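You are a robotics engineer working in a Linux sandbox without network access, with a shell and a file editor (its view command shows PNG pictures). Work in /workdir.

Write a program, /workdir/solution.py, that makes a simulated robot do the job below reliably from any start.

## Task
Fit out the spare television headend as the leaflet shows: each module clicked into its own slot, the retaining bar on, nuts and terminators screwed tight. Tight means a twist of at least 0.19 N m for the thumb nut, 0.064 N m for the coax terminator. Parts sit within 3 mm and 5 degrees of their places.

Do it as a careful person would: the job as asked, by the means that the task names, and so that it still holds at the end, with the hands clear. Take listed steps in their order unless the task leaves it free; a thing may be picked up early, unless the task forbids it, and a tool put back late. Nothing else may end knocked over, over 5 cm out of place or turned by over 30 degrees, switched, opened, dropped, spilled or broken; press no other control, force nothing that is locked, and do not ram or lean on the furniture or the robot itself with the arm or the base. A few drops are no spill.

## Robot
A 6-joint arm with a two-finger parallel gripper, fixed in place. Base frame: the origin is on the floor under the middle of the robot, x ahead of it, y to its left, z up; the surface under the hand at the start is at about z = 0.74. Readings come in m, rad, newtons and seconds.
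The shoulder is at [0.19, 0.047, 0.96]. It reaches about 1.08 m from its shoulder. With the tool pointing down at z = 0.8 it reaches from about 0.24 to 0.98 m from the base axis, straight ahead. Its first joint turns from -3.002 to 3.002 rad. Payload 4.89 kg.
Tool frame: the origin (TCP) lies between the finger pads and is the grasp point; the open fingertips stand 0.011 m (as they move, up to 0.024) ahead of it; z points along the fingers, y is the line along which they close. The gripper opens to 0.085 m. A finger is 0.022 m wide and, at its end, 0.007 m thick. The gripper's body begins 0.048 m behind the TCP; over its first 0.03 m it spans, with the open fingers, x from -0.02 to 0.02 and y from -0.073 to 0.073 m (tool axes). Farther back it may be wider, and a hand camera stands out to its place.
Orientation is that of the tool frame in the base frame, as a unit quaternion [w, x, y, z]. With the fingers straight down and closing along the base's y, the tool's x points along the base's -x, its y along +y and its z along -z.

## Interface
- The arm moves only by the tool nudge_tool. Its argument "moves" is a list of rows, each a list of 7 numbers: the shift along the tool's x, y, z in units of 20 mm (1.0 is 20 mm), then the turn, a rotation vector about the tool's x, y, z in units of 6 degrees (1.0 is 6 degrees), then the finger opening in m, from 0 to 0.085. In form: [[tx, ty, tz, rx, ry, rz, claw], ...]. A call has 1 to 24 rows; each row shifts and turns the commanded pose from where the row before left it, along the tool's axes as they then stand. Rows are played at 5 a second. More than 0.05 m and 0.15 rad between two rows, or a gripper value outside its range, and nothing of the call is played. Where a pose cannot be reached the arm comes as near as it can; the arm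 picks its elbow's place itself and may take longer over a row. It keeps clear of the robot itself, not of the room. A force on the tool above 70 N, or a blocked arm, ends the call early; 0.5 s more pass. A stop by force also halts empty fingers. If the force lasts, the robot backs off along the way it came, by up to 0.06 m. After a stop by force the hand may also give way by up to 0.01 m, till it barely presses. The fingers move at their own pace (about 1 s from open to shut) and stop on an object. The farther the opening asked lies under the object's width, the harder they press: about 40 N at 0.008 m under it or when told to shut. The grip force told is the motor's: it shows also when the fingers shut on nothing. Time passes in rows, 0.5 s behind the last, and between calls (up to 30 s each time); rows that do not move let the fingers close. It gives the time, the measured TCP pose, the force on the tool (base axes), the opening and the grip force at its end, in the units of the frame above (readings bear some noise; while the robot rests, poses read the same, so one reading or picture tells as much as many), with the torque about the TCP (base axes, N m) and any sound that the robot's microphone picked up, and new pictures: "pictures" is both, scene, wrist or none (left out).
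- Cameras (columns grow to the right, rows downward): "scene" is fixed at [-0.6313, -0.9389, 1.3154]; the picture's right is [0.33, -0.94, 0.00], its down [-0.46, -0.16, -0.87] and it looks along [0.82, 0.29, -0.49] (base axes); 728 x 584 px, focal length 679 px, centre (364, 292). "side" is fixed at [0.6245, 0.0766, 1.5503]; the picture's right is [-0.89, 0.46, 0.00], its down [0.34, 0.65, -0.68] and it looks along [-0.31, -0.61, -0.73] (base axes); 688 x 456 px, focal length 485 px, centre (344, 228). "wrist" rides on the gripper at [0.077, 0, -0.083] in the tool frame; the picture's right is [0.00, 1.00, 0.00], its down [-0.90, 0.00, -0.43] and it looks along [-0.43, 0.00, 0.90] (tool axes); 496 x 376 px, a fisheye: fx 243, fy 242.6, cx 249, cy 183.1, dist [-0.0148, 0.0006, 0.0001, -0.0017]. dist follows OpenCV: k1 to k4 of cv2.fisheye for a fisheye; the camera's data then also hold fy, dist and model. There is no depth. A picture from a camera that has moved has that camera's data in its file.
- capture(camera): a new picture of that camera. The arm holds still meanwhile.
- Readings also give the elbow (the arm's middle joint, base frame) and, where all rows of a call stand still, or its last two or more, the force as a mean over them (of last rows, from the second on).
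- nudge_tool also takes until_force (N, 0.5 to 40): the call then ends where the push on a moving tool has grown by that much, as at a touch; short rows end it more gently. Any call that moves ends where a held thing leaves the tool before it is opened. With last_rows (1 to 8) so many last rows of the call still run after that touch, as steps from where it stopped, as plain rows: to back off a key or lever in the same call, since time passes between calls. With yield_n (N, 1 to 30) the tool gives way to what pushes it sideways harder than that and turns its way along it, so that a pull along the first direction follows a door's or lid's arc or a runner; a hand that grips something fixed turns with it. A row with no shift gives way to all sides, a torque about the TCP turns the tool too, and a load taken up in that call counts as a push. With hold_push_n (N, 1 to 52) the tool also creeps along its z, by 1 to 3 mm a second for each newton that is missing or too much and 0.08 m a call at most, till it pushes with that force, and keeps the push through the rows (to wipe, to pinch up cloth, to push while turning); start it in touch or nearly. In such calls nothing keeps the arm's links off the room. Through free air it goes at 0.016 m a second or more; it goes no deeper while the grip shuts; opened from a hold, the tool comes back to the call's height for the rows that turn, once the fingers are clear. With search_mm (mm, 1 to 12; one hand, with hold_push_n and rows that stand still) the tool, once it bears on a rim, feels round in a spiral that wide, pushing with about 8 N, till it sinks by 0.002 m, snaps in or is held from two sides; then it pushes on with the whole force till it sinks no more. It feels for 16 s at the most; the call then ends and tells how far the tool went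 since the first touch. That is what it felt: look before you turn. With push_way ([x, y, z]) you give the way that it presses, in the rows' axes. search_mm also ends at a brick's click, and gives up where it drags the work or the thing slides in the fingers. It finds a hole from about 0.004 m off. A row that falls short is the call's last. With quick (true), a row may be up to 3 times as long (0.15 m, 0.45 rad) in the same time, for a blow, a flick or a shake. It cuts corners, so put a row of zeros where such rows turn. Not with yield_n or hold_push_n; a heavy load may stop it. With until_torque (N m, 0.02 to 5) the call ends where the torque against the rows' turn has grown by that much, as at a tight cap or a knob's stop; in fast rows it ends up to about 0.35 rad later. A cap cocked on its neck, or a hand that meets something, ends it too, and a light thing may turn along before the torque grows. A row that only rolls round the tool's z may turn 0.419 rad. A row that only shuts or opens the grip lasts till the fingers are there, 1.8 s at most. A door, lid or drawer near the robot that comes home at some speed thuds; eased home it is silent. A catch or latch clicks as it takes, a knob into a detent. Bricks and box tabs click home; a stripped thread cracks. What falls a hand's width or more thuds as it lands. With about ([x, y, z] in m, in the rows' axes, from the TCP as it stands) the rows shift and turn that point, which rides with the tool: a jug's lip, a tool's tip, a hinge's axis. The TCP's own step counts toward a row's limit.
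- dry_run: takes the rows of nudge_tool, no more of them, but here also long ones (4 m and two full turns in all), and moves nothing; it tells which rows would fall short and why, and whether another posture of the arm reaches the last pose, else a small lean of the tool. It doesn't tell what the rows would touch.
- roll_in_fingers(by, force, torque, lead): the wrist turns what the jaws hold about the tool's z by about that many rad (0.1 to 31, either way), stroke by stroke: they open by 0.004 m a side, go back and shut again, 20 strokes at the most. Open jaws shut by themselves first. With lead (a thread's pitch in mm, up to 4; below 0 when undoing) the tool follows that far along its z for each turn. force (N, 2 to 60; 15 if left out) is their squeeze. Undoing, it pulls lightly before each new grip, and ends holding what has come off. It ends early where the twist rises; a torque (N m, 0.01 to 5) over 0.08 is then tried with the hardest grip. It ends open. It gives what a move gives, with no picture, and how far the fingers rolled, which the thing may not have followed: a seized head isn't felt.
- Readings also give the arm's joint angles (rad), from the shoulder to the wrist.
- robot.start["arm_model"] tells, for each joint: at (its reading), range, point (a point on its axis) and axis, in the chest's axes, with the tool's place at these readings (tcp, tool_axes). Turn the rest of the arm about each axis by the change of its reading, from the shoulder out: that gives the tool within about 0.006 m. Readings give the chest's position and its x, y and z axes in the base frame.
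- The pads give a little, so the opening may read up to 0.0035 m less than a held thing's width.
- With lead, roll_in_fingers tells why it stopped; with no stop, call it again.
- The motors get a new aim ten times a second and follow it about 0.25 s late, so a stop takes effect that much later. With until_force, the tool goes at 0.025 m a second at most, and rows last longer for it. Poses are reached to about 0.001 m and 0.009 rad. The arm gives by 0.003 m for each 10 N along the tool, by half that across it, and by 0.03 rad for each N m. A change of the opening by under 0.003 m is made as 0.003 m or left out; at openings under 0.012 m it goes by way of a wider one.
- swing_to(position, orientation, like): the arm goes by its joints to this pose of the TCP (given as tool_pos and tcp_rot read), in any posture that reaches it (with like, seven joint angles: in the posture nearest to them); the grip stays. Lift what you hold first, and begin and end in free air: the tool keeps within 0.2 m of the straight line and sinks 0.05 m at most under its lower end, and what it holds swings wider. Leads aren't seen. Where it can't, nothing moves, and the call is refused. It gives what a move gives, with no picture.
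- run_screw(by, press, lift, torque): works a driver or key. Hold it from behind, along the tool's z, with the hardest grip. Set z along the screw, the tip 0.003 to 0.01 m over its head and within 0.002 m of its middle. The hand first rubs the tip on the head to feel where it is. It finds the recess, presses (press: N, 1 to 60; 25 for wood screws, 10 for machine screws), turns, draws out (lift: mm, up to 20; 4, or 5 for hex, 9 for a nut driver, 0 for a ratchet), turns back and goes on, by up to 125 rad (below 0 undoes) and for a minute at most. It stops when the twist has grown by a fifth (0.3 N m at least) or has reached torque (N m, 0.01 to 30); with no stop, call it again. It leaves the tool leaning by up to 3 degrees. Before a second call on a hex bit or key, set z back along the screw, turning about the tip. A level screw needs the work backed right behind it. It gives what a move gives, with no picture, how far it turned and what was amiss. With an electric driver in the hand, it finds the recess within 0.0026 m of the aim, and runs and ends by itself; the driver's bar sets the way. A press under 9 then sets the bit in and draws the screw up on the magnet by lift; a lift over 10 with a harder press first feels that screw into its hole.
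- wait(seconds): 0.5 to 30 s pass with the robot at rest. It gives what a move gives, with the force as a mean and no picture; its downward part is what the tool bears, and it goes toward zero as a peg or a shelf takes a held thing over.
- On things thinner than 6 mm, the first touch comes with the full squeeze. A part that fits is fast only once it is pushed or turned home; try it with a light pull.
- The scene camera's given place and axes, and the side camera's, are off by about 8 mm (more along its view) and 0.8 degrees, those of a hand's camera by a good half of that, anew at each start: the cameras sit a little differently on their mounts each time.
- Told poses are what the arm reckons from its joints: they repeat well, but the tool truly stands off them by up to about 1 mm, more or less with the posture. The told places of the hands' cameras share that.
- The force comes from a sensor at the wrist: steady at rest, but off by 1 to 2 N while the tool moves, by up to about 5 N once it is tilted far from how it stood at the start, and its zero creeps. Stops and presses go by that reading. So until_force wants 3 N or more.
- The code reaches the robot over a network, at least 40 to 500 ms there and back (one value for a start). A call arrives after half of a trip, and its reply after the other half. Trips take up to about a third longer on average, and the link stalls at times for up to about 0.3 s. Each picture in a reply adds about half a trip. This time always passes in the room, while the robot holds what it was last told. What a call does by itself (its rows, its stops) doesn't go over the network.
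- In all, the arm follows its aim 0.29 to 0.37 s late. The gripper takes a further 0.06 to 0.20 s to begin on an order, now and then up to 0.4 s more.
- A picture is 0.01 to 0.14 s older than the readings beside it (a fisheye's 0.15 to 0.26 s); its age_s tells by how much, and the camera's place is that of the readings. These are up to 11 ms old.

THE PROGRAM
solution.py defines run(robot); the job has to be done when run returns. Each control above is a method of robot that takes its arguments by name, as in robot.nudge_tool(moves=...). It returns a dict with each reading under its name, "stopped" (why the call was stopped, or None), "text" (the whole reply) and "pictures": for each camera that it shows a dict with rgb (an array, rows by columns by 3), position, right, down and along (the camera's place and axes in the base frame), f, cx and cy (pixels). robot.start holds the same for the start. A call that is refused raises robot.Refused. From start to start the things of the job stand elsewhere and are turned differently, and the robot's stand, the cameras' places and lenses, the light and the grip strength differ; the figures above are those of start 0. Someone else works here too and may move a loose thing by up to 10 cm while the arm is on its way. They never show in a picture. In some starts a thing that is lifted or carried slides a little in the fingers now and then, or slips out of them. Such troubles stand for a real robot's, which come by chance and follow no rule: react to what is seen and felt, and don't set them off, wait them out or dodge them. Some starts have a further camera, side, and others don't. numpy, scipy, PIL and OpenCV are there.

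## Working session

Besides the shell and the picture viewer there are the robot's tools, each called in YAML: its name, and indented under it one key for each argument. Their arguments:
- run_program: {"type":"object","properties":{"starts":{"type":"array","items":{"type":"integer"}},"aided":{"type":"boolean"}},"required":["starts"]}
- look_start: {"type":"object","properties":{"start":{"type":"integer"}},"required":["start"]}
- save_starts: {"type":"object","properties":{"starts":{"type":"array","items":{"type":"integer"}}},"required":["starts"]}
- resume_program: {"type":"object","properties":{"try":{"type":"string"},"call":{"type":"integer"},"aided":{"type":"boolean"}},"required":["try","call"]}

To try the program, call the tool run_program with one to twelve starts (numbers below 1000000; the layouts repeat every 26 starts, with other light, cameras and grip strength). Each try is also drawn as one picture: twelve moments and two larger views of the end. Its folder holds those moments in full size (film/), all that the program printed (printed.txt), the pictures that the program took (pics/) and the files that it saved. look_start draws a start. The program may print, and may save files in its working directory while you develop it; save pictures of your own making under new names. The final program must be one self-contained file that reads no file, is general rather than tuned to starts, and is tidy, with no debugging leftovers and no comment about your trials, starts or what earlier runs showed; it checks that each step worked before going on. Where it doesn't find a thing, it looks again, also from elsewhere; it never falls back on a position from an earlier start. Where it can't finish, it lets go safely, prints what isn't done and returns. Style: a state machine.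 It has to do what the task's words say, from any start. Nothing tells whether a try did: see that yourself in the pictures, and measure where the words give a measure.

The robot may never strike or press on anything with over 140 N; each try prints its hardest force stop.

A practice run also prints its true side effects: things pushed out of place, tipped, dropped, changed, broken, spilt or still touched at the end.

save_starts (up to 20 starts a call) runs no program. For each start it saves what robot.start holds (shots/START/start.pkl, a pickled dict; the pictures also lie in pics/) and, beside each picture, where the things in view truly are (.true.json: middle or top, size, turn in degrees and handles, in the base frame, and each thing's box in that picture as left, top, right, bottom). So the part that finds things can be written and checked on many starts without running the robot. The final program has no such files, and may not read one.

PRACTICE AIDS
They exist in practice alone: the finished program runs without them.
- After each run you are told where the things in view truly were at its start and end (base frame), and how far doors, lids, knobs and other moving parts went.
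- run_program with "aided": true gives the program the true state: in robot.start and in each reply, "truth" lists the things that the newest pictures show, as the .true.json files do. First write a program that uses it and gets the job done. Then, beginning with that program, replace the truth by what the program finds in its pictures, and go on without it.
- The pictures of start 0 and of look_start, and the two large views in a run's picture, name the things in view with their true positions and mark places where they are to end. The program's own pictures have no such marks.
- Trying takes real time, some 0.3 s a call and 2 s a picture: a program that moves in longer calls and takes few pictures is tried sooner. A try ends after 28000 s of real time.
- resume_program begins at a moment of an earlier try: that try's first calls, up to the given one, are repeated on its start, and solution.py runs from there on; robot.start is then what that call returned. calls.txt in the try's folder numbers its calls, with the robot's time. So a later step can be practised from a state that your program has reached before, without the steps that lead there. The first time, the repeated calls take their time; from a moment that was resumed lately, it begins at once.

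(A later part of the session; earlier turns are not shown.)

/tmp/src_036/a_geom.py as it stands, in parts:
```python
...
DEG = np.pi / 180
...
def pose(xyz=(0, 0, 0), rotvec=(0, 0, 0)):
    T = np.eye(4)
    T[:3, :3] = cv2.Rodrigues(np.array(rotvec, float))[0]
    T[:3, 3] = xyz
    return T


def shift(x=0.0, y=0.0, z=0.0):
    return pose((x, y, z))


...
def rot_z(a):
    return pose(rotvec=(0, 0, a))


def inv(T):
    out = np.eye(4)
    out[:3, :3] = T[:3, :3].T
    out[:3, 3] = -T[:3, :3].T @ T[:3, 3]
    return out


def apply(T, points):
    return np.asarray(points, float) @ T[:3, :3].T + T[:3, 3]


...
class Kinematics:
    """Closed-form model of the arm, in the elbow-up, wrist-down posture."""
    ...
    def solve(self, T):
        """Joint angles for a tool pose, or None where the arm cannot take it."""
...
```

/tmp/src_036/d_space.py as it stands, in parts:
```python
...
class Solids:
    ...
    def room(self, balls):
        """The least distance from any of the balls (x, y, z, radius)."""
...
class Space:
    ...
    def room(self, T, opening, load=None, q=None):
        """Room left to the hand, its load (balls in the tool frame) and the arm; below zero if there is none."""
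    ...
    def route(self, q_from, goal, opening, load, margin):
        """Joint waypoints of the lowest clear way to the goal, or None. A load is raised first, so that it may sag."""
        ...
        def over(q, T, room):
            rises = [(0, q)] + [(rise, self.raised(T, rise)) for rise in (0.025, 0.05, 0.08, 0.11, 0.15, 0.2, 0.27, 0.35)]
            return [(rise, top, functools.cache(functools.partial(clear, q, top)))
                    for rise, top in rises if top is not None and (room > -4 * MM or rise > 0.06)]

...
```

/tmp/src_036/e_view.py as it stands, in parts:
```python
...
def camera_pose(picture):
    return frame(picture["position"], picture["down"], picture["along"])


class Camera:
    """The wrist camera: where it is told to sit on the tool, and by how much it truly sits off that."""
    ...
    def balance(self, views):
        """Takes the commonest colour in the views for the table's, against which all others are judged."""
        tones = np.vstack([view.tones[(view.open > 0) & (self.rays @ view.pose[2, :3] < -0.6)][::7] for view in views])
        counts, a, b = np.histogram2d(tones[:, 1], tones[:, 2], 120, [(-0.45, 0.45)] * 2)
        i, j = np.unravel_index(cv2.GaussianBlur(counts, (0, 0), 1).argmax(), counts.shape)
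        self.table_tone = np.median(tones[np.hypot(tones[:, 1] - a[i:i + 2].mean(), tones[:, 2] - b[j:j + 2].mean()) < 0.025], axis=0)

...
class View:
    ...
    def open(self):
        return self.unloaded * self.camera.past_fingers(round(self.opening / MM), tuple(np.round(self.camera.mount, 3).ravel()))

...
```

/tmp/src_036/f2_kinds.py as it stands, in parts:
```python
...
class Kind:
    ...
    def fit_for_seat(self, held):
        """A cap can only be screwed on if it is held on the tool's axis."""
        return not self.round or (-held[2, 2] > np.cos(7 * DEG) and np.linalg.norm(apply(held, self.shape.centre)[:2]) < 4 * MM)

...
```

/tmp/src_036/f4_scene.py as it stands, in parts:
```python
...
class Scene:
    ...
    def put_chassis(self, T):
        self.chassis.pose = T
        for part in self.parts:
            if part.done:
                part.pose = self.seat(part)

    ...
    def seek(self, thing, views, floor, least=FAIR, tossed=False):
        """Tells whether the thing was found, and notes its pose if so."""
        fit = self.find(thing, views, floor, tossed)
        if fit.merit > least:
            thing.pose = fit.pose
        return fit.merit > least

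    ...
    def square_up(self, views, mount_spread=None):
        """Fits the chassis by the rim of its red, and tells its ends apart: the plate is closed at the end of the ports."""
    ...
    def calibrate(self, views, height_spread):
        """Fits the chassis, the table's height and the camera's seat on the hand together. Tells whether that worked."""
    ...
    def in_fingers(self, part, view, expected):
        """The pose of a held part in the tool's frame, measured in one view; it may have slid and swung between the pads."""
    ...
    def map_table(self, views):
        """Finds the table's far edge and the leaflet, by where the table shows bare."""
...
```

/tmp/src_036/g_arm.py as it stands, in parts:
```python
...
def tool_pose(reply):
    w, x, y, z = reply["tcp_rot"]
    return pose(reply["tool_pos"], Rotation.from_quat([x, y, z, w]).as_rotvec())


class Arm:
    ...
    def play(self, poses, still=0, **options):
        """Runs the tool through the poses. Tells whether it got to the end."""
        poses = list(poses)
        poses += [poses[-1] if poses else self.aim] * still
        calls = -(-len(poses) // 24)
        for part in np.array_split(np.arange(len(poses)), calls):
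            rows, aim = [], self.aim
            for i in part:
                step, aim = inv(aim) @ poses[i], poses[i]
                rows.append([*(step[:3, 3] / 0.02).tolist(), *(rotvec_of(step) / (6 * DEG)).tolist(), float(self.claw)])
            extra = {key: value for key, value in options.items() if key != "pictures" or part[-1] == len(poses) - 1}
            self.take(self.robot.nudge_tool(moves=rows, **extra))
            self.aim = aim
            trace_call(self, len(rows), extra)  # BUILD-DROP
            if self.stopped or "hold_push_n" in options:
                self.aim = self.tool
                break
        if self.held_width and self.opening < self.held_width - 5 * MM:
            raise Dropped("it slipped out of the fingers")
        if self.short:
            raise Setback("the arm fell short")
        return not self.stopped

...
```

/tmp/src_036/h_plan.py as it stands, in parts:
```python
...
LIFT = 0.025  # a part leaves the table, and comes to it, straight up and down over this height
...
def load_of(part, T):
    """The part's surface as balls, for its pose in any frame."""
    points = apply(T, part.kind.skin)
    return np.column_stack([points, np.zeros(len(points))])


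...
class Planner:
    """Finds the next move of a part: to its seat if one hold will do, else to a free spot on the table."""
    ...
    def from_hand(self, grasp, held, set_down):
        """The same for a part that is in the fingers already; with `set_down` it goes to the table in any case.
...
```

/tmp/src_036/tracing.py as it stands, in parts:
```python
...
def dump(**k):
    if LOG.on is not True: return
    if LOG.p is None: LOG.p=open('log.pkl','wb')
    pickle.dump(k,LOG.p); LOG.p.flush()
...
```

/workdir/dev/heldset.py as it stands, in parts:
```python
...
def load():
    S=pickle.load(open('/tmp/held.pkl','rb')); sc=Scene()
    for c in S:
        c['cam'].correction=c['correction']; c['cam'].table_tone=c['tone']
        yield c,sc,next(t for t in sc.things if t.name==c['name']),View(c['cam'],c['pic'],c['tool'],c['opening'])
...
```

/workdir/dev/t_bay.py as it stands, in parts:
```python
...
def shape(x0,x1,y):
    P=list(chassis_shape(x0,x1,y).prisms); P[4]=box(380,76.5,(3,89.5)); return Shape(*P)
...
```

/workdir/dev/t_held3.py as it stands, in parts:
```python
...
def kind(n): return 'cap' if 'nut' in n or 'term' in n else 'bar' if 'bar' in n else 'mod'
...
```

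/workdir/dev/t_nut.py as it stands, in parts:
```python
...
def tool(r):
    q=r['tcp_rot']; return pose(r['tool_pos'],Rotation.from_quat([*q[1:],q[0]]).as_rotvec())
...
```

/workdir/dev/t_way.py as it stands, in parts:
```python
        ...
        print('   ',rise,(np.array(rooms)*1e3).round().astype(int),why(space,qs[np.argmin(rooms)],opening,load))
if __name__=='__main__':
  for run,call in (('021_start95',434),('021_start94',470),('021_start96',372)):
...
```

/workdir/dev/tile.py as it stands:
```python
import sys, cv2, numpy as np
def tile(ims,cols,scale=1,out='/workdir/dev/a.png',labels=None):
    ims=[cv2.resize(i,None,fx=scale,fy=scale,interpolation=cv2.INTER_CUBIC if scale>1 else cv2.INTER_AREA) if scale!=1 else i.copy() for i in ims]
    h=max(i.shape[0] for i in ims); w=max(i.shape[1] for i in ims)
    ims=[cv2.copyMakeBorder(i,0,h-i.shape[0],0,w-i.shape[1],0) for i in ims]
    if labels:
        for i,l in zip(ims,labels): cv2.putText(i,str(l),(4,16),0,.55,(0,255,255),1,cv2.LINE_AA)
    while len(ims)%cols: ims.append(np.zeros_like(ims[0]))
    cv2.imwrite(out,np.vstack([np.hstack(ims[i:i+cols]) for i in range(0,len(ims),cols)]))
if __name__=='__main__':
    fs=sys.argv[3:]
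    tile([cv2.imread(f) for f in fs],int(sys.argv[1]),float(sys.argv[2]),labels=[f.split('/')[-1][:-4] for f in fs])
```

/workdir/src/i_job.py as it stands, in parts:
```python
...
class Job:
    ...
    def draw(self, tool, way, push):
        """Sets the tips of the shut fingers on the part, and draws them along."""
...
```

View /tmp/s206b.png

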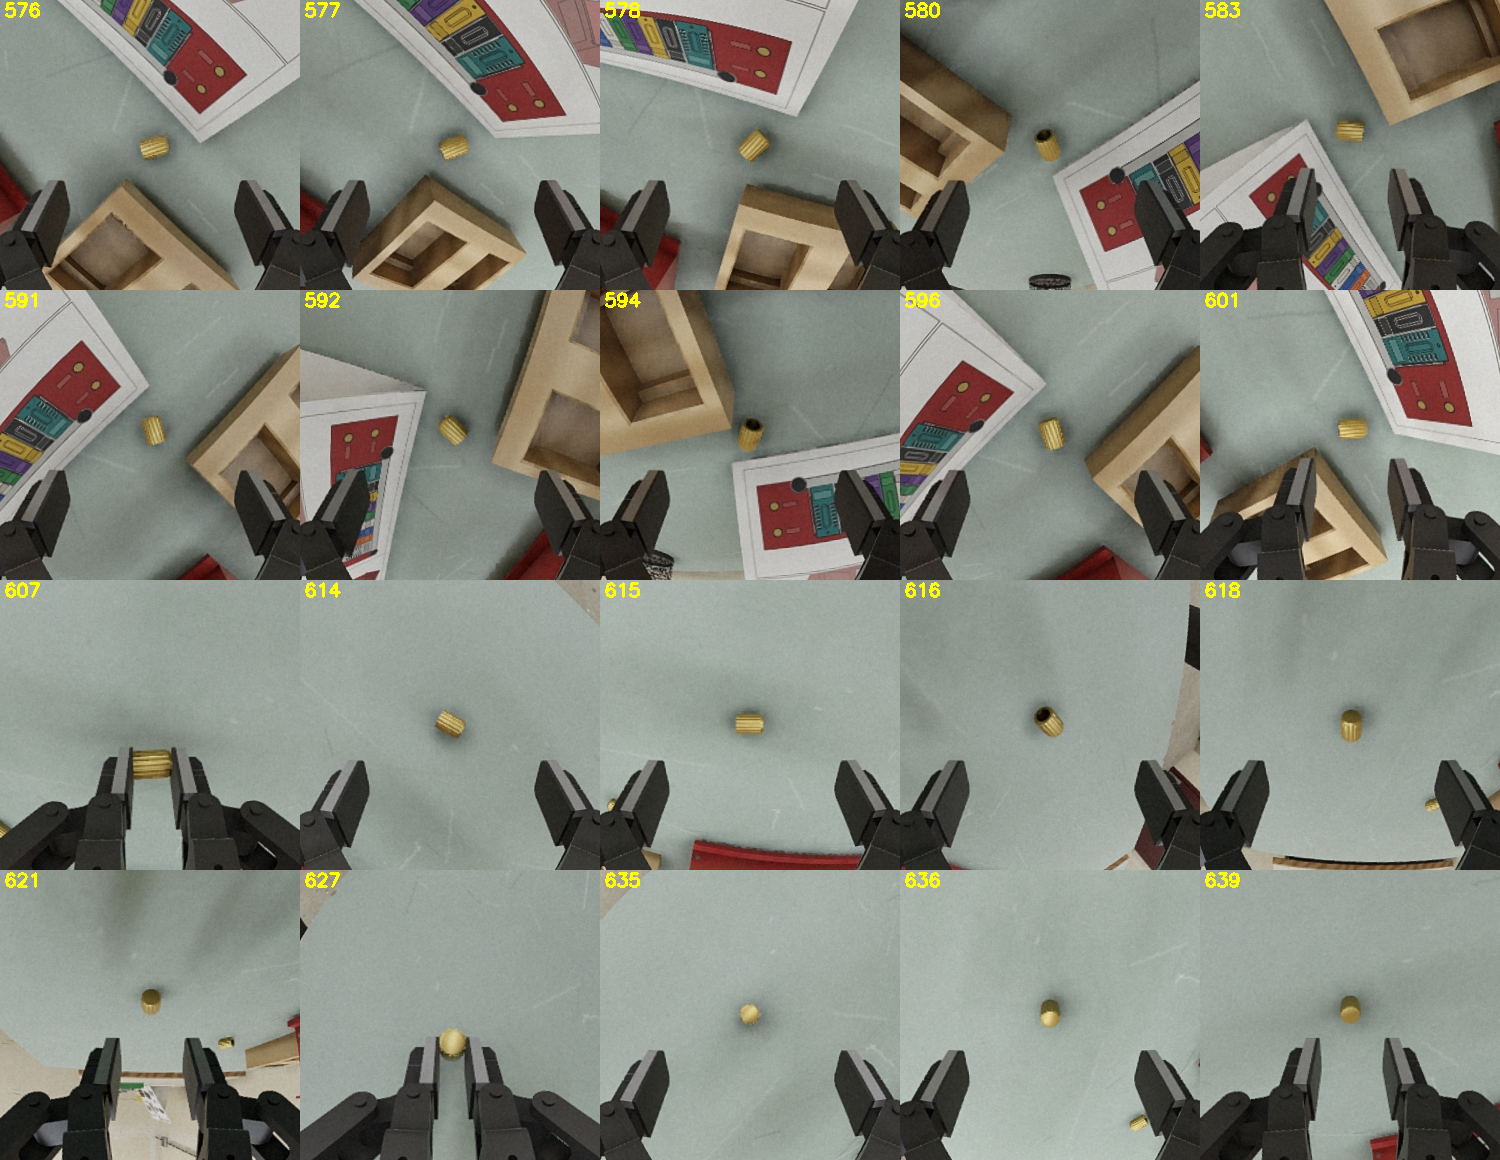

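```bash
cd /workdir && cat runs/039_start206/pics/418_wrist.json | tr -d ' \n' | cut -c1-700; echo; python - <<'EOF'
import cv2,numpy as np,glob,json,os
P='/workdir/runs/039_start206/pics/'
ks=[418,434,450,467,485,502,520,535,551,567,583,601]
ims=[]
for k in ks:
    im=cv2.resize(cv2.imread(P+f'{k:03d}_wrist.png')[110:290,160:340],None,fx=2,fy=2,interpolation=cv2.INTER_CUBIC)
    j=json.load(open(P+f'{k:03d}_wrist.json'))
    print(k,np.round(j['position'],3),np.round(j['right'],2),np.round(j['along'],2))
    cv2.putText(im,str(k),(4,16),0,0.6,(0,255,255),2); ims.append(im)
cv2.imwrite('/tmp/s206c.png',np.vstack([np.hstack(ims[i:i+4]) for i in range(0,12,4)]))
EOF
sed -n 346,385p runs/039_start206/calls.txt | tr '\n' ';' | sed 's/nudge_tool//g'; sed -n 112,220p src/g_arm.py
```

```text
{"position":[0.5232,-0.7838,0.9142],"right":[0.2971,-0.9448,0.1381],"down":[-0.8775,-0.2131,0.4297],"along":[-0.3766,-0.2488,-0.8923],"f":243.0,"cx":249.0,"cy":183.1,"fy":242.6,"dist":[-0.0148,0.0006,0.0001,-0.0017],"model":"fisheye","age_s":0.169}

418 [ 0.523 -0.784  0.914] [ 0.3  -0.94  0.14] [-0.38 -0.25 -0.89]
434 [ 0.378 -0.828  0.915] [-0.28  0.95 -0.14] [ 0.45  0.   -0.89]
450 [ 0.376 -0.827  0.915] [-0.26  0.96 -0.14] [ 0.45 -0.01 -0.89]
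467 [ 0.525 -0.791  0.916] [ 0.25 -0.96  0.14] [-0.38 -0.23 -0.89]
485 [ 0.462 -0.789  0.929] [-0.36  0.91 -0.22] [-0.   -0.24 -0.97]
502 [ 0.373 -0.812  0.911] [-0.2   0.94 -0.26] [ 0.47 -0.14 -0.87]
520 [ 0.591 -0.762  0.852] [ 0.37 -0.9   0.22] [-0.72 -0.43 -0.54]
535 [ 0.526 -0.787  0.911] [ 0.19 -0.95  0.26] [-0.37 -0.31 -0.87]
551 [ 0.382 -0.844  0.916] [-0.22  0.97 -0.14] [ 0.45 -0.03 -0.89]
567 [ 0.461 -0.728  0.888] [ 0.92  0.29 -0.27] [-0.01 -0.67 -0.75]
583 [ 0.38  -0.851  0.915] [-0.29  0.95 -0.14] [ 0.45  0.   -0.89]
601 [ 0.526 -0.808  0.909] [ 0.29 -0.95  0.14] [-0.38 -0.25 -0.89]
346 1449.1 s ;347 1451.2 s ;348 1458.0 s ;349 1459.8 s ;350 1460.0 s capture;351 1464.9 s ;352 1476.7 s ;353 1480.7 s ;354 1484.9 s ;355 1491.9 s ;356 1498.4 s ;357 1504.3 s ;358 1508.3 s ;359 1513.7 s ;360 1517.6 s ;361 1549.7 s ;362 1554.9 s ;363 1559.8 s ;364 1560.1 s capture;365 1561.6 s ;366 1565.4 s ;367 1567.3 s ;368 1568.9 s ;369 1572.1 s ;370 1577.7 s ;371 1579.6 s ;372 1579.8 s capture;373 1584.1 s ;374 1589.2 s ;375 1594.7 s ;376 1598.8 s ;377 1630.7 s ;378 1635.7 s ;379 1635.9 s capture;380 1637.4 s ;381 1641.2 s ;382 1643.5 s ;383 1645.2 s ;384 1648.4 s ;385 1652.8 s ;class Pilot:
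    """Takes the hand and its load through the known scene."""

    def __init__(self, arm, scene):
        self.arm, self.scene = arm, scene
        self.load = None  # the held part's surface, in the tool's frame

    def space(self):
        return self.scene.space(self.arm.kin)

    def travel(self, goals, opening=None, margin=0.018, **options):
        """Goes to the first of the goals to which there is a clear way, and returns it; None if there is none."""
        arm, space = self.arm, self.space()
        opening = arm.claw if opening is None else opening
        width = arm.opening if self.load is not None else min(opening, arm.claw)
        for goal in goals:
            route = space.route(arm.q, goal, width, self.load, margin)
            if route is not None:
                if opening < arm.claw:
                    arm.grip(opening)
                if not arm.follow(route, 0.045 if self.load is None else 0.03, **options):
                    raise Setback(f"the arm was stopped: {arm.stopped}")
                if opening > arm.claw:
                    arm.grip(opening)
                return goal
        return None

    def reach(self, *goals, **options):
        """The same, with less room to spare if need be."""
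        for margin in (0.018, 0.003):
            goal = self.travel(goals, margin=margin, **options)
            if goal is not None:
                return goal
        raise Setback("there is no clear way")

    def viewpoints(self, target, distance, wish, roll, subject, unlike):
        """Tool poses for a look at the target, each with a cost."""
        arm = self.arm
        directions = [-UP, wish] + [np.array([np.sin(t) * np.cos(a), np.sin(t) * np.sin(a), -np.cos(t)])
                                    for t in np.radians([14, 28, 42, 56]) for a in np.arange(12) * 30 * DEG]
        points = target[None] if subject is None else apply(subject.pose, subject.kind.facets[0][::4])
        others = [] if subject is None else self.scene.placed(subject)
        for direction in directions:
            if any(direction @ unit(target - view.eye) > np.cos(26 * DEG) for view in unlike):
                continue
            eye = target - distance * direction
            cost = np.arccos(min(1, direction @ wish)) + 1.5 * np.mean(sight(eye, points + 0.01 * unit(eye - points), others, 0) < 1)
            for turn in np.arange(12) * 30 * DEG if roll is None else roll + np.radians([0, 20, -20]):
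                T = frame(eye, (np.cos(turn), np.sin(turn), 0), direction) @ inv(arm.camera.mount)
                q = arm.kin.solve(T) if T[2, 2] < -0.45 else None
                if q is not None and q[2] > 0.3:
                    yield cost + 0.12 * np.abs(q - arm.q).max() + 0.3 * np.arccos(-T[2, 2]), T

    def look_at(self, target, distance, wish=-UP, roll=None, subject=None, unlike=()):
        """A list with one view of the target, from another side than those it is to be unlike; empty if there is no way."""
        arm, space = self.arm, self.space()
        opening = arm.claw if self.load is not None else 0.085
        options = [(cost + 0.6 * (far - 1), T) for far in (1, 1.35, 1.9)
                   for cost, T in self.viewpoints(np.asarray(target), far * distance, unit(wish), roll, subject, unlike)]
        goals = (T for _, T in sorted(options, key=lambda option: option[0]) if space.room(T, opening, self.load) > 0.02)
        wanted = dict(pictures="wrist") if opening <= arm.claw else {}
        return [] if self.travel(itertools.islice(goals, 12), opening, **wanted) is None else [arm.look()]

    def look_round(self, target, distance, count, subject=None, wish=-UP):
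        views = []
        for _ in range(count):
            views += self.look_at(target, distance, wish, subject=subject, unlike=views)
        return views
```

View /tmp/s206c.png

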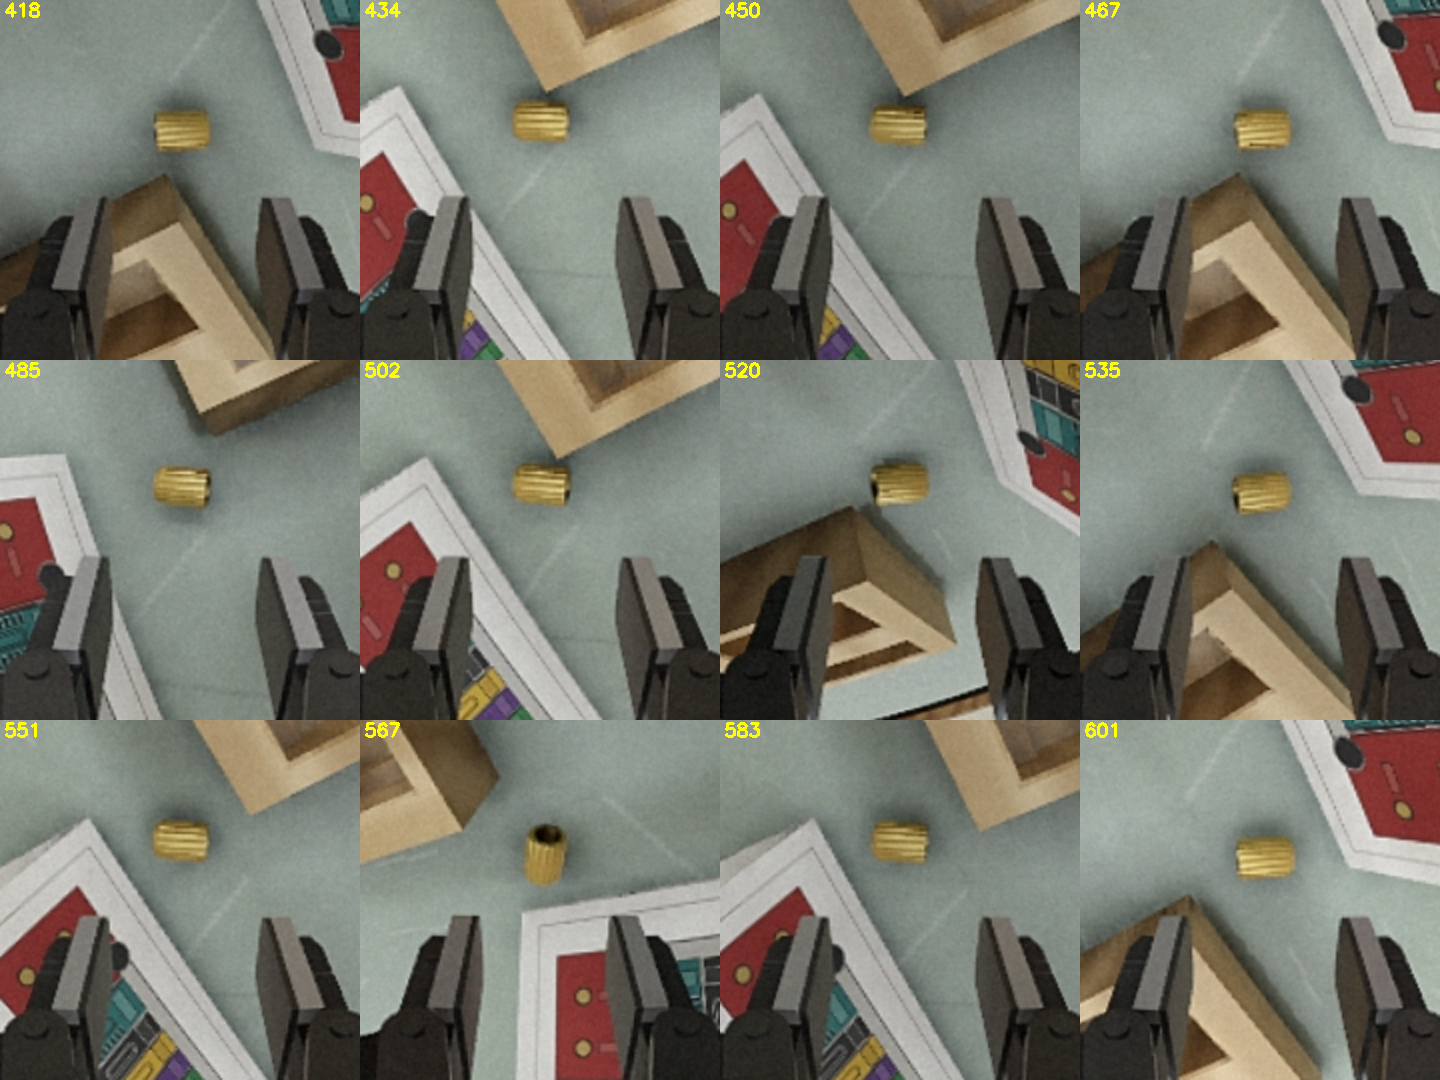

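```bash
cd /workdir && grep -n "def route" -B32 -A62 src/d_space.py | cut -c1-170; grep -n "def in_fingers" -A26 src/f4_scene.py | cut -c1-170; grep -n "def fit_for_seat" -A12 src/f2_kinds.py; cat dev/t_cap.py | head -50; python - <<'EOF'
import cv2,numpy as np,json
P='/workdir/runs/039_start206/pics/'
ims=[]
for k in (627,639,644):
    im=cv2.resize(cv2.imread(P+f'{k:03d}_wrist.png')[130:290,170:330],None,fx=3,fy=3,interpolation=cv2.INTER_CUBIC)
    j=json.load(open(P+f'{k:03d}_wrist.json')); print(k,j['position'],j['right'],j['down'],j['along'])
    ims.append(im)
cv2.imwrite('/tmp/s206d.png',np.hstack(ims))
EOF
sed -n 560,600p runs/039_start206/calls.txt | tr '\n' ';' | sed 's/nudge_tool//g'
```

```text
49-
50-    def room_of(self, balls):
51-        return min(self.solids.room(balls) - self.doubt, (balls[:, 2] - balls[:, 3]).min() - self.table)
52-
53-    def arm_room(self, q):
54-        shoulder, elbow, wrist, tool = self.kin.links(q)
55-        upper = apply(shoulder, [(0, self.kin.offset, z) for z in np.linspace(0, self.kin.upper, 8)])
56-        fore = apply(elbow, [(0, 0.01, z) for z in np.linspace(0, self.kin.fore, 8)])
57-        joints = apply(wrist, [(0, self.kin.offset, 0), (self.kin.wrist, self.kin.offset, 0)])
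58-        hand = apply(tool, [(0, 0, 0.0), (0, 0.045, -0.06), (0, -0.045, -0.06), (0.07, 0, -0.11), (0, 0, -0.15)])
59-        apart = np.linalg.norm(hand[:, None] - np.vstack([upper, fore]), axis=2).min()
60-        balls = np.column_stack([np.vstack([fore[3:], joints]), np.full(7, 0.07)])
61-        return min(self.room_of(balls), apart - 0.095)
62-
63-    def room(self, T, opening, load=None, q=None):
64-        """Room left to the hand, its load (balls in the tool frame) and the arm; below zero if there is none."""
65-        q = self.kin.solve(T) if q is None else q
66-        if q is None:
67-            return -1.0
68-        hand = Hand.at(opening).balls
69-        room = self.room_of(carried(T, hand if load is None else np.vstack([hand, load])))
70-        return room if room < -FAR else min(room, self.arm_room(q))
71-
72-    def raised(self, T, rise):
73-        """Joint angles for the pose lifted by `rise`, drawn in toward the base where the reach needs it."""
74-        inward = -unit(np.r_[T[:2, 3] - self.kin.base[:2], 0])
75-        for pull in (0, 0.02, 0.05, 0.09, 0.14, -0.04, -0.08):
76-            q = self.kin.solve(shift(*(rise * UP + pull * inward)) @ T)
77-            if q is not None:
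78-                return q
79-        return None
80-
81:    def route(self, q_from, goal, opening, load, margin):
82-        """Joint waypoints of the lowest clear way to the goal, or None. A load is raised first, so that it may sag."""
83-        sag = 0 if load is None else min(0.11, np.ptp(load[:, :3], axis=0).max())
84-        q_to, start = self.kin.solve(goal), self.kin.forward(q_from)
85-        if q_to is None or self.room(goal, opening, load, q_to) < -4 * MM:
86-            return None
87-        ends = [(T[:3, 3], self.room(T, opening, load, q)) for T, q in ((start, q_from), (goal, q_to))]
88-        slack = min(0, self.kin.slack(q_from)) - 0.02
89-
90-        def need(point):
91-            """Near its ends the way may have as little room as they have."""
92-            needs = [(np.linalg.norm(point - end), room - 1.5 * MM) for end, room in ends]
93-            return min(margin, *[room if far < 0.12 else max(room, 0) + 0.2 * (far - 0.1) for far, room in needs])
94-
95-        def clear(a, b):
96-            count = int(np.abs(b - a) @ (1.0, 0.9, 0.6, 0.35, 0.3, 0.2) / 0.015) + 1
97-            for i in sorted(range(count + 1), key=lambda i: (i % 4, i)):
98-                q = a + (b - a) * i / count
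99-                T = self.kin.forward(q)
100-                if self.kin.slack(q) < slack or self.room(T, opening, load, q) < need(T[:3, 3]):
101-                    return False
102-            return True
103-
104-        def over(q, T, room):
105-            rises = [(0, q)] + [(rise, self.raised(T, rise)) for rise in (0.025, 0.05, 0.08, 0.11, 0.15, 0.2, 0.27, 0.35)]
106-            return [(rise, top, functools.cache(functools.partial(clear, q, top)))
107-                    for rise, top in rises if top is not None and (room > -4 * MM or rise > 0.06)]
108-
109-        def across(a, b):
110-            """Straight on, or else round the robot's post."""
111-            if all(self.kin.slack(q) >= slack for q in np.linspace(a, b, 20)):
112-                return [a, b]
113-            behind, ahead = sorted((a, b), key=lambda q: q[0])
114-            return [a, np.r_[min(ahead[0], -1.75), behind[1:]], b]
115-
116-        def squared(q):
117-            """With the hand square to its joint, its camera cannot meet the forearm, however it rolls."""
118-            return np.r_[q[:4], np.pi / 2, q[5]]
119-
120-        def ways(up, down, detour):
121-            """The joints' own way sags where the hand turns; a small load is kept low by a point halfway."""
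122-            yield [up, *across(squared(up), squared(down)), down] if detour else across(up, down)
123-            halfway = self.kin.solve(blend(self.kin.forward(up), self.kin.forward(down), 0.5))
124-            if 0 < sag < 0.04 and halfway is not None and not detour:
125-                yield [up, halfway, down]
126-
127-        pairs = itertools.product(over(q_from, start, ends[0][1]), over(q_to, goal, ends[1][1]))
128-        pairs = sorted(pairs, key=lambda pair: abs(pair[0][0] - sag) + pair[1][0])
129-        for detour, ((_, up, can_rise), (_, down, can_sink)) in itertools.product((False, True), pairs):
130-            for way in ways(up, down, detour) if can_rise() and can_sink() else ():
131-                if all(map(clear, way, way[1:])):
132-                    return [q_from, *way, q_to]
133-        return None
320:    def in_fingers(self, part, view, expected):
321-        """The pose of a held part in the tool's frame, measured in one view; it may have slid and swung between the pads."""
322-        kind, pads = part.kind, view.tool @ shift(z=finger_reach(view.opening) - 0.01)
323-        start = inv(pads) @ view.tool @ expected
324-        swings = [0] + [way * angle for angle in (3, 6, 9, 12, 16, 20, 25, 30, 35, 40, 46, 52, 60, 70) for way in (-1, 1)]
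325-        slips = np.array(list(itertools.product(swings, (0, -3, 3, -6, 6, -9, 9), (0, -3, 3, 6, 9))))
326-        seeds = np.array([pads @ pose((x * MM, 0, z * MM), (0, swing * DEG, 0)) @ start for swing, x, z in slips])
327-        odds = 1 - 0.003 * np.abs(slips[:, 0]) - 0.008 * np.hypot(slips[:, 1], slips[:, 2])
328-        scores = odds * rating(kind, [Sighting(view, kind.colour)], seeds)
329-        fits = []
330-        for i in [0, *kind.unlike(seeds, scores, 10, 4 * MM)]:
331-            T, support = fit_edges(part.shape, seeds[i], [view], [], (2, 1, 2, 0.3, 2, 0.3), view.tool, reaches=(5, 3, 2, 1.5))
332-            slide, swing = gap(inv(pads) @ T @ inv(start), np.eye(4))
333-            odds = np.exp((0.4 if kind.round else 0.08) * (i == 0) - 20 * slide - 0.06 * swing)
334-            extent = len(np.unique(outline_in(view, part.shape, T, [])[1] // 8, axis=0))
335-            fits.append((support * odds * extent ** 0.25, Fit(support, T)))
336-        fit = max(fits, key=lambda pair: pair[0])[1]
337-        trace_fit("held", part, fit, [view], self, expected=view.tool @ expected)  # BUILD-DROP
338-        return inv(view.tool) @ fit.pose if fit.merit > 0.35 else expected
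339-
340-    # ---- the table top ----
341-
342-    def map_table(self, views):
343-        """Finds the table's far edge and the leaflet, by where the table shows bare."""
344-        plane = self.chassis.pose
345-        self.floor = grid(plane, 0.85, 0.6)
346-        shown = [sample(view.shows("table") * view.open, view.project(self.floor)) for view in views]
57:    def fit_for_seat(self, held):
58-        """A cap can only be screwed on if it is held on the tool's axis."""
59-        return not self.round or (-held[2, 2] > np.cos(7 * DEG) and np.linalg.norm(apply(held, self.shape.centre)[:2]) < 4 * MM)
60-
61-    def flipped(self, T, turn):
62-        return T @ shift(*self.shape.centre) @ turn @ shift(*-self.shape.centre)
63-
64-
65-def slant(axis, degrees):
66-    """The way of fingers that point down the part's z, their hand leaning toward an axis."""
67-    return -np.cos(degrees * DEG) * UP - np.sin(degrees * DEG) * np.array(axis, float)
68-
69-
from t_way import *
import re
def cases():
    for run in '023_start102 023_start103 023_start104 023_start105 023_start108 023_start110 023_start112 023_start113 025_start117 025_start119 025_start120 025_start124 027_start126 027_start133 027_start145 033_start154'.split():
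        R=Run(run); s=run.split('start')[1]
        kin=Kinematics(pickle.load(open(f'/workdir/shots/{s}/start.pkl','rb')))
        sc,_,_=R.scene(R.F[0]) if False else R.scene(R.fits('footprint')[0])
        f0=R.fits('footprint')[0]; sc.map_table([R.V[i] for i in f0['views']])
        s1,_,_=R.scene(R.fits('follow')[1])
        for x,y in zip(sc.things,s1.things): x.pose=y.pose
        sc.map_clutter([R.V[i] for i in range(22)])
        for f in R.F:
            if f['how']=='confirm' and ('nut' in f['name'] or 'termin' in f['name']):
                yield run,kin,dict(table=sc.table,floor=sc.floor,bare=sc.bare,limits=sc.limits,clutter=sc.clutter,rim=sc.rim),f['name'],f['poses']
import os
if not os.path.exists('caps.pkl'): pickle.dump(list(cases()),open('caps.pkl','wb'))
rows=[]
C=[c for c in pickle.load(open('caps.pkl','rb')) if c[4][c[3]][2,2]<0.7]; print(len(C)); k=int(sys.argv[1])
for run,kin,d,name,poses in C[k::int(sys.argv[2])]:
    sc=Scene(); sc.__dict__.update(d)
    for x in sc.things: x.pose=poses[x.name]
    t=next(x for x in sc.things if x.name==name)
    t0=time.process_time(); mv=Planner(sc,kin,t).from_rest(); cpu=time.process_time()-t0
    if mv is None: print(run,name,'none'); continue
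    held=inv(mv.tool)@t.pose; c0=t.centre; tilt=np.arccos(t.pose[2,2])/DEG; t.pose=None; space=sc.space(kin); load=load_of(t,held)
    goal=sc.chassis.pose@mv.target if mv.to_seat else mv.target
    route=None
    for margin in (0.018,0.003):
        route=route or space.route(kin.solve(shift(z=mv.lift)@mv.tool),shift(z=t.hover if mv.to_seat else LIFT)@goal@inv(held),mv.grasp.width,load,margin)
    if route is None: print(run,name,'no route'); continue
    Ts=[kin.forward(q) for a,b in zip(route,route[1:]) for q in np.linspace(a,b,12)]
    w=np.array([max(np.divide(gap(A,B),(0.03,0.125))) for A,B in zip(Ts,Ts[1:])])
    z=np.array([apply(T@held,t.shape.centre)[2]-sc.table for T in Ts[1:]])
    rows.append((mv.to_seat,w.sum(),z@w/w.sum()*1e3,z.max()*1e3,np.linalg.norm((goal[:3,3]-c0)[:2])*1e3,cpu))
    if len(sys.argv)>1: print(run,name[:12],f'tilt{tilt:.0f} g{t.kind.grasps.index(mv.grasp)}',np.round(rows[-1]).astype(int),flush=True)
rows=np.array(rows,float)
for k in (0,): print('to seat',k,(rows[:,0]==k).sum(),'rows, mean z, max z, far, cpu',rows[rows[:,0]==k,1:].mean(axis=0).round(1),rows[rows[:,0]==k,1:].max(axis=0).round(1))
627 [0.2224, -0.5632, 0.9037] [0.8653, -0.5011, -0.0012] [-0.4722, -0.8146, -0.3368] [0.1679, 0.2921, -0.9415]
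639 [0.1964, -0.4746, 0.9107] [0.8689, 0.4951, -0.0034] [0.4482, -0.7834, 0.4306] [0.2104, -0.3756, -0.9026]
644 [0.1969, -0.4741, 0.8758] [0.8689, 0.4951, -0.0035] [0.4481, -0.7835, 0.4306] [0.2104, -0.3757, -0.9025]
560 2487.8 s ;561 2491.7 s ;562 2493.4 s ;563 2495.5 s ;564 2499.9 s ;565 2503.9 s ;566 2506.7 s ;567 2508.7 s ;568 2510.2 s ;569 2512.8 s ;570 2516.6 s ;571 2518.5 s ;572 2518.7 s capture;573 2522.7 s ;574 2525.4 s ;575 2529.2 s ;576 2529.4 s capture;577 2530.8 s ;578 2534.6 s ;579 2536.3 s ;580 2538.4 s ;581 2538.7 s capture;582 2543.3 s ;583 2577.4 s ;584 2611.5 s ;585 2645.6 s ;586 2679.8 s ;587 2713.9 s ;588 2748.0 s ;589 2783.4 s ;590 2788.7 s ;591 2794.0 s ;592 2799.4 s ;593 2804.9 s ;594 2806.4 s ;595 2808.9 s ;596 2813.9 s ;597 2815.7 s ;598 2815.9 s capture;599 2819.6 s ;600 2824.7 s ;
```

View /tmp/s206d.png

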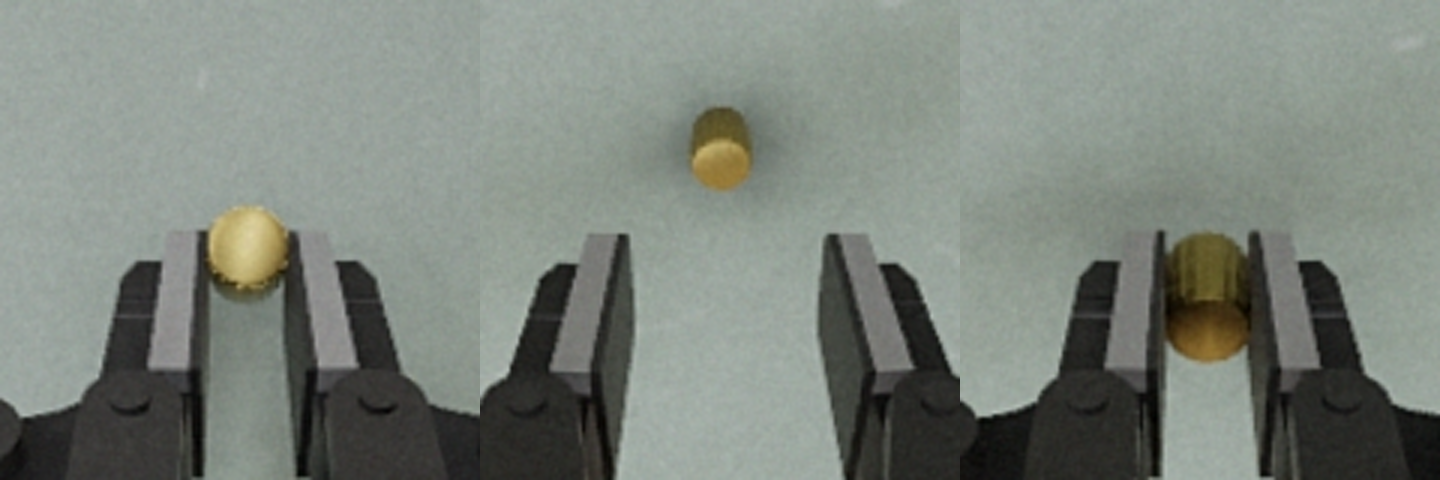

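save_starts:
  starts: [206]

```text
shots/206: start.pkl, pics/000_scene.true.json, pics/000_wrist.true.json, pics/000_side.true.json
```

```bash
cd /workdir && cat dev/rec.py | head -50; grep -n "class Camera" -A32 src/e_view.py | cut -c1-160; grep -n "class View" -A22 src/e_view.py | cut -c1-160; grep -n "class Scene" -A75 src/f4_scene.py | cut -c1-170; ls runs/039_start206/pics | grep png | head -32 | tr '\n' ' '
```

```text
import sys,glob,pickle,time; sys.path.insert(0,'/workdir/src'); sys.path.insert(0,'/workdir/dev')
from i_job import *
from tile import tile
from data import draw
LOG.on='print'
def records(run):
    f=open(f'/workdir/runs/{run}/log.pkl','rb')
    while True:
        try: yield pickle.load(f)
        except Exception: return
class Run:
    def __init__(s,run):
        s.V={}; s.F=[]; s.cam=None; s.truth={}
        for r in records(run):
            if r['kind']=='view':
                p=dict(r['pic']); p['rgb']=cv2.imdecode(p['rgb'],1)
                s.cam=s.cam or Camera(p,r['tool']); v=s.V[r['id']]=View(s.cam,p,r['tool'],r['opening']); v.id=r['id']; v.truth=r['truth']; v.call=r['call']
            elif r['kind']=='fit': s.F.append(r)
    def scene(s,f):
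        sc=Scene(); sc.table=f['table']; s.cam.correction=f['correction']; s.cam.table_tone=f['tone']
        for t in sc.things: t.pose=f['poses'][t.name]
        return sc,next(t for t in sc.things if t.name==f['name']),[s.V[i] for i in f['views']]
    def fits(s,how=None,name=''): return [f for f in s.F if (how is None or f['how'] in how.split(',')) and name in f['name']]
    def pics(s,f,scale=2,margin=25):
        sc,t,vs=s.scene(f); return [draw(v,[(t.shape,f['pose'])]+([(t.shape,f['expected'])] if f['expected'] is not None else []),scale,margin) for v in vs]
11:class Camera:
12-    """The wrist camera: where it is told to sit on the tool, and by how much it truly sits off that."""
13-
14-    def __init__(self, picture, tool):
15-        self.told = inv(tool) @ camera_pose(picture)
16-        self.correction = np.eye(4)
17-        self.table_tone = None
18-        self.focal = np.float32([picture["f"], picture.get("fy", picture["f"])])
19-        self.centre = np.float32([picture["cx"], picture["cy"]])
20-        self.dist = [float(k) for k in picture["dist"]]
21-        self.size = np.array(picture["rgb"].shape[1::-1])
22-        self.field = 0.98 * self.size[0] / 2
23-        pixels = np.stack(np.meshgrid(*map(np.arange, self.size)), axis=-1).astype(float)
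24-        flat = (pixels - self.centre) / self.focal
25-        bent = np.maximum(np.linalg.norm(flat, axis=2), 1e-9)
26-        angles = np.linspace(0, 1.4, 200)
27-        angle = np.interp(bent, self.bend(angles), angles)
28-        self.rays = np.dstack([flat * (np.sin(angle) / bent)[..., None], np.cos(angle)])
29-        self.lit = np.linalg.norm(pixels - self.centre, axis=2) < self.field
30-
31-    def bend(self, angle):
32-        (k1, k2, k3, k4), square = self.dist, angle * angle
33-        return angle * (1 + square * (k1 + square * (k2 + square * (k3 + square * k4))))
34-
35-    def project(self, points):
36-        off = np.sqrt(points[..., 0] ** 2 + points[..., 1] ** 2 + 1e-18)
37-        bent = self.bend(np.minimum(np.arctan2(off, points[..., 2]), 1.4))
38-        return points[..., :2] * (bent / off)[..., None] * self.focal + self.centre
39-
40-    @property
41-    def mount(self):
42-        return self.told @ self.correction
43-
74:class View:
75-    def __init__(self, camera, picture, tool, opening):
76-        self.camera, self.tool, self.opening = camera, tool, opening
77-        self.told = camera_pose(picture)
78-        self.picture, self.colours = picture["rgb"], {}
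79-        self.unloaded = 1  # 0 for the pixels that a held part hides, once that is marked
80-
81-    @property
82-    def rgb(self):
83-        return self.picture.astype(np.float32)
84-
85-    @property
86-    def open(self):
87-        return self.unloaded * self.camera.past_fingers(round(self.opening / MM), tuple(np.round(self.camera.mount, 3).ravel()))
88-
89-    def mark_load(self, shape, held):
90-        self.unloaded = cv2.dilate(self.cover(shape, self.tool @ held), np.ones((25, 25), np.uint8)) == 0
91-
92-    @property
93-    def pose(self):
94-        return self.told @ self.camera.correction
95-
96-    @property
57:class Scene:
58-    def __init__(self):
59-        half_turn = [rot_z(np.pi)]
60-        self.table = 0.74
61-        self.chassis = Thing("chassis", Kind(chassis_shape(), "red frame", twins=half_turn))
62-        self.easel = Thing("leaflet", Kind(easel_shape(), "light"))
63-        self.card_stand = Thing("card stand", Kind(Shape(box(180, 220, (0, 36))), "wood", turns=half_turn))
64-        self.module_stand = Thing("module stand", Kind(Shape(box(131, 110, (0, 36))), "wood", turns=half_turn))
65-        self.holders = [self.chassis, self.card_stand, self.module_stand]
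66-        self.parts = parts_list()
67-        self.bar = next(part for part in self.parts if part.name.endswith("bar"))
68-        self.things = [*self.holders, self.easel, *self.parts]
69-        self.rim = np.zeros((0, 3))  # the lines that bound the table top
70-        self.floor = self.bare = None  # a grid over the table, and the distance of each of its points from clutter or an edge
71-        self.limits = [(Shape(box(3000, 3000, (0, 275))), shift(z=self.table))]  # what the arm stays out of, besides the things
72-        self.clutter = []
73-        self.rng = np.random.default_rng(0)
74-
75-    def placed(self, *without):
76-        return [(thing.shape, thing.pose) for thing in self.things if thing.pose is not None and thing not in without]
77-
78-    def space(self, kinematics, *without):
79-        clutter = [(shape, T) for shape, T in self.clutter
80-                   if all(part.pose is None or np.linalg.norm((part.centre - T[:3, 3])[:2]) > part.shape.radius + 0.03 for part in self.parts)]
81-        return Space(kinematics, self.table, self.placed(*without) + self.limits + clutter)
82-
83-    def seat(self, part):
84-        return self.chassis.pose @ part.seat
85-
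86-    def put_chassis(self, T):
87-        self.chassis.pose = T
88-        for part in self.parts:
89-            if part.done:
90-                part.pose = self.seat(part)
91-
92-    # ---- finding things ----
93-
94-    def sighting(self, thing, view):
95-        """Yellow counts as alike to brass, and the leaflet, with its pictures of the parts, as alike to everything."""
96-        others = [other for other in self.things if other is not thing and other.pose is not None]
97-        colours = thing.kind.colour, thing.kind.colour.replace("brass", "yellow")
98-        alike = [(other.shape, other.pose) for other in others if other.kind.colour in colours or other is self.easel]
99-        return Sighting(view, thing.kind.colour, self.placed(thing), alike)
100-
101-    def views_of(self, thing, point, views, count=5):
102-        """The views that show the surroundings of a point best."""
103-        points = point + 0.5 * (thing.shape.bounds - thing.shape.centre) * (1, 1, 0)
104-        shown = [np.mean(view.sees(points) & (sight(view.eye, points, self.placed(thing), 0) > 0.95)) for view in views]
105-        worth = [share / (0.2 + np.linalg.norm(view.eye - point)) for share, view in zip(shown, views)]
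106-        return [views[i] for i in np.argsort(worth)[::-1][:count] if shown[i] > 0.2]
107-
108-    def sunk(self, thing, T, *without):
109-        """How deep a thing would reach into the table or into others."""
110-        points = apply(T, thing.kind.facets[0])
111-        room = Solids(self.placed(thing, *without) + [(PEDESTAL, np.eye(4))]).room(np.column_stack([points, 0 * points[:, 0]]))
112-        return -min(room, points[:, 2].min() - self.table)
113-
114-    def refine(self, thing, poses, sightings, spread=(4, 4, 0.4, 0.3, 0.3, 4), loyalty=0.0):
115-        """Fits the edges, from the likeliest of the poses and of their twins, which have to be better by `loyalty`."""
116-        if not sightings:
117-            return Fit(0.0, poses[0])
118-        kind, views, given = thing.kind, [s.view for s in sightings], len(poses)
119-        poses = np.array([*poses, *[kind.flipped(T, turn) for T in poses for turn in kind.twins if loyalty < 1]])
120-        handicap = loyalty * (np.arange(len(poses)) >= given)
121-        scores = rating(kind, sightings, poses) * (1 - 2 * handicap)
122-        fits = []
123-        for i in kind.unlike(poses, scores, 3, 0.1 * kind.girth):
124-            if scores[i] >= 0.8 * scores.max():
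125-                T, support = fit_edges(thing.shape, poses[i], views, self.placed(thing), spread, reaches=(5, 3, 2, 1.5, 1.2))
126-                if thing.seat is not None and self.sunk(thing, T, *(self.holders if T[2, 2] > 0.7 else ())) > 4.5 * MM:
127-                    support /= 2
128-                fits.append(Fit(np.sqrt(support * likeness(kind, sightings, [T])[0]) - handicap[i], T))
129-        return best_fit(*fits)
130-
131-    def patches(self, kind, sightings, floor, tossed, count):
132-        """The likeliest patches of a kind's colour over a floor grid; for a `tossed` thing also on top of others."""
000_scene.png 000_side.png 000_wrist.png 001_wrist.png 003_wrist.png 004_wrist.png 006_wrist.png 008_wrist.png 009_wrist.png 011_wrist.png 012_wrist.png 014_wrist.png 015_wrist.png 017_wrist.png 020_wrist.png 021_wrist.png 023_wrist.png 024_wrist.png 026_wrist.png 029_wrist.png 040_wrist.png 041_wrist.png 043_wrist.png 046_wrist.png 047_wrist.png 051_wrist.png 059_wrist.png 060_wrist.png 076_wrist.png 077_wrist.png 081_wrist.png 087_wrist.png 
```

```bash
cd /workdir/dev && cat > t_206.py <<'EOF'
from rec import *
import json,os
P='/workdir/runs/039_start206/pics/'
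start=pickle.load(open('/workdir/shots/206/start.pkl','rb'))
kin=Kinematics(start); cam=Camera(start['pictures']['wrist'],tool_pose(start))
def view(k,o=0.085):
    j=json.load(open(P+f'{k:03d}_wrist.json')); j['rgb']=cv2.imread(P+f'{k:03d}_wrist.png')[...,::-1].copy()
    T=camera_pose(j); u,_,vt=np.linalg.svd(T[:3,:3]); T[:3,:3]=u@vt
    v=View(cam,j,T@inv(cam.told),o); v.id=k; return v
sc=Scene(); sc.table=0.7408
if not os.path.exists('s206.pkl'):
    vs=[view(k) for k in (3,4,6,8,9,11,12,14,15,17,20,21,23,24,26,29)]
    cam.balance(vs)
    sc.chassis.pose=shift(0.509,-0.58,0.7408)@rot_z(-135*DEG)
    sc.square_up(vs,mount_spread=(1,1,1,.2,.2,.2)); print(sc.calibrate(vs,1)); sc.map_table(vs); sc.calibrate(vs,0.01)
    sc.seek(sc.module_stand,vs,sc.floor,0.4); sc.seek(sc.card_stand,vs,sc.floor,0.35)
    for t in sc.parts: t.done=True
    sc.put_chassis(sc.chassis.pose)
    pickle.dump((dict(table=sc.table,floor=sc.floor,bare=sc.bare,limits=sc.limits,clutter=sc.clutter,rim=sc.rim),[t.pose for t in sc.things],cam.correction,cam.table_tone),open('s206.pkl','wb'))
d,poses,cam.correction,cam.table_tone=pickle.load(open('s206.pkl','rb')); sc.__dict__.update(d)
for t,T in zip(sc.things,poses): t.pose=T
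part,rear=sc.parts[-2:]; part.done=rear.done=False
rear.pose=shift(0.252,-0.726,sc.table)@part.kind.rests[2]; part.pose=None
if __name__=='__main__':
    print(sc.table,sc.module_stand.pose[:3,3])
    v=view(644,0.0145); g=part.kind.grasps[0]; exp=inv(g.tool)
    held=sc.in_fingers(part,v,exp); print(held.round(4),part.kind.fit_for_seat(held)); print(exp.round(4))
    cv2.imwrite('/tmp/h644.png',np.hstack([np.asarray(draw(v,[(part.shape,v.tool@h)],5,25))[:300,:300] for h in (held,exp)])[...,::-1])
    space=sc.space(kin); load=load_of(part,held); q=kin.solve(v.tool); print('start room',space.room(v.tool,0.0145,load),q)
    for i in range(3):
        t0=time.process_time(); mv=Planner(sc,kin,part).from_hand(g,held,False); t1=time.process_time()
        goal=sc.chassis.pose@mv.target if mv.to_seat else mv.target
        sunk=sc.table-apply(goal,part.shape.corners)[:,2].min(); over=shift(z=part.hover if mv.to_seat else LIFT+sunk)@goal@inv(held)
        r=space.route(q,over,0.0145,load,0.003); print(mv.to_seat,over[:3,3],over[:3,2],kin.solve(over),space.room(over,0.0145,load),r is not None,t1-t0,time.process_time()-t1,flush=True)
        part.failed.append(goal@inv(held))
EOF
OMP_NUM_THREADS=1 timeout 280 python t_206.py 2>&1 | cut -c1-250 | tail -40
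```

```text
  calibrate chassis 0.87 at[0,0,58] tilt0 moved 1.7 cpu4
True
  footprint leaflet 0.96 at[45,290,131] tilt0 cpu5
  calibrate chassis 0.87 at[0,0,59] tilt0 moved 0.0 cpu8
  find module stand 0.89 at[297,70,18] tilt0 cpu9
  find card stand 0.59 at[-376,57,18] tilt0 cpu10
0.7392039721259037 [ 0.348 -0.838  0.739]
  held front terminator 0.77 at[168,-221,36] tilt6 slid[1.6,0.9,0.1][-0.0,-5.7,0.0] cpu10
[[-0.995  0.     0.1   -0.001]
 [-0.     1.    -0.     0.001]
 [-0.1   -0.    -0.995  0.029]
 [ 0.     0.     0.     1.   ]] True
[[-1.     0.     0.     0.   ]
 [ 0.     1.     0.     0.   ]
 [ 0.     0.    -1.     0.029]
 [ 0.     0.     0.     1.   ]]
start room -0.06444924984676742 [-1.498  0.489  1.953  2.443  1.573 -0.444]
Traceback (most recent call last):
  File "/workdir/dev/t_206.py", line 31, in <module>
    t0=time.process_time(); mv=Planner(sc,kin,part).from_hand(g,held,False); t1=time.process_time()
                               ~~~~~~~~~~~~~~~~~~~~~~~~~~~~~~^^^^^^^^^^^^^^
  File "/workdir/src/h_plan.py", line 185, in from_hand
    cost, place = self.onward(trial, stops)
                  ~~~~~~~~~~~^^^^^^^^^^^^^^
  File "/workdir/src/h_plan.py", line 106, in best_onward
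    for stop in self.stops if self.pick(stop, stops_left - 1)[0] < np.inf]
                ^^^^^^^^^^
  File "/workdir/src/h_plan.py", line 76, in stops
    points, bare = scene.floor[::4, ::4].reshape(-1, 3), scene.bare[::4, ::4].ravel()
                                                         ~~~~~~~~~~^^^^^^^^^^
TypeError: 'NoneType' object is not subscriptable
```

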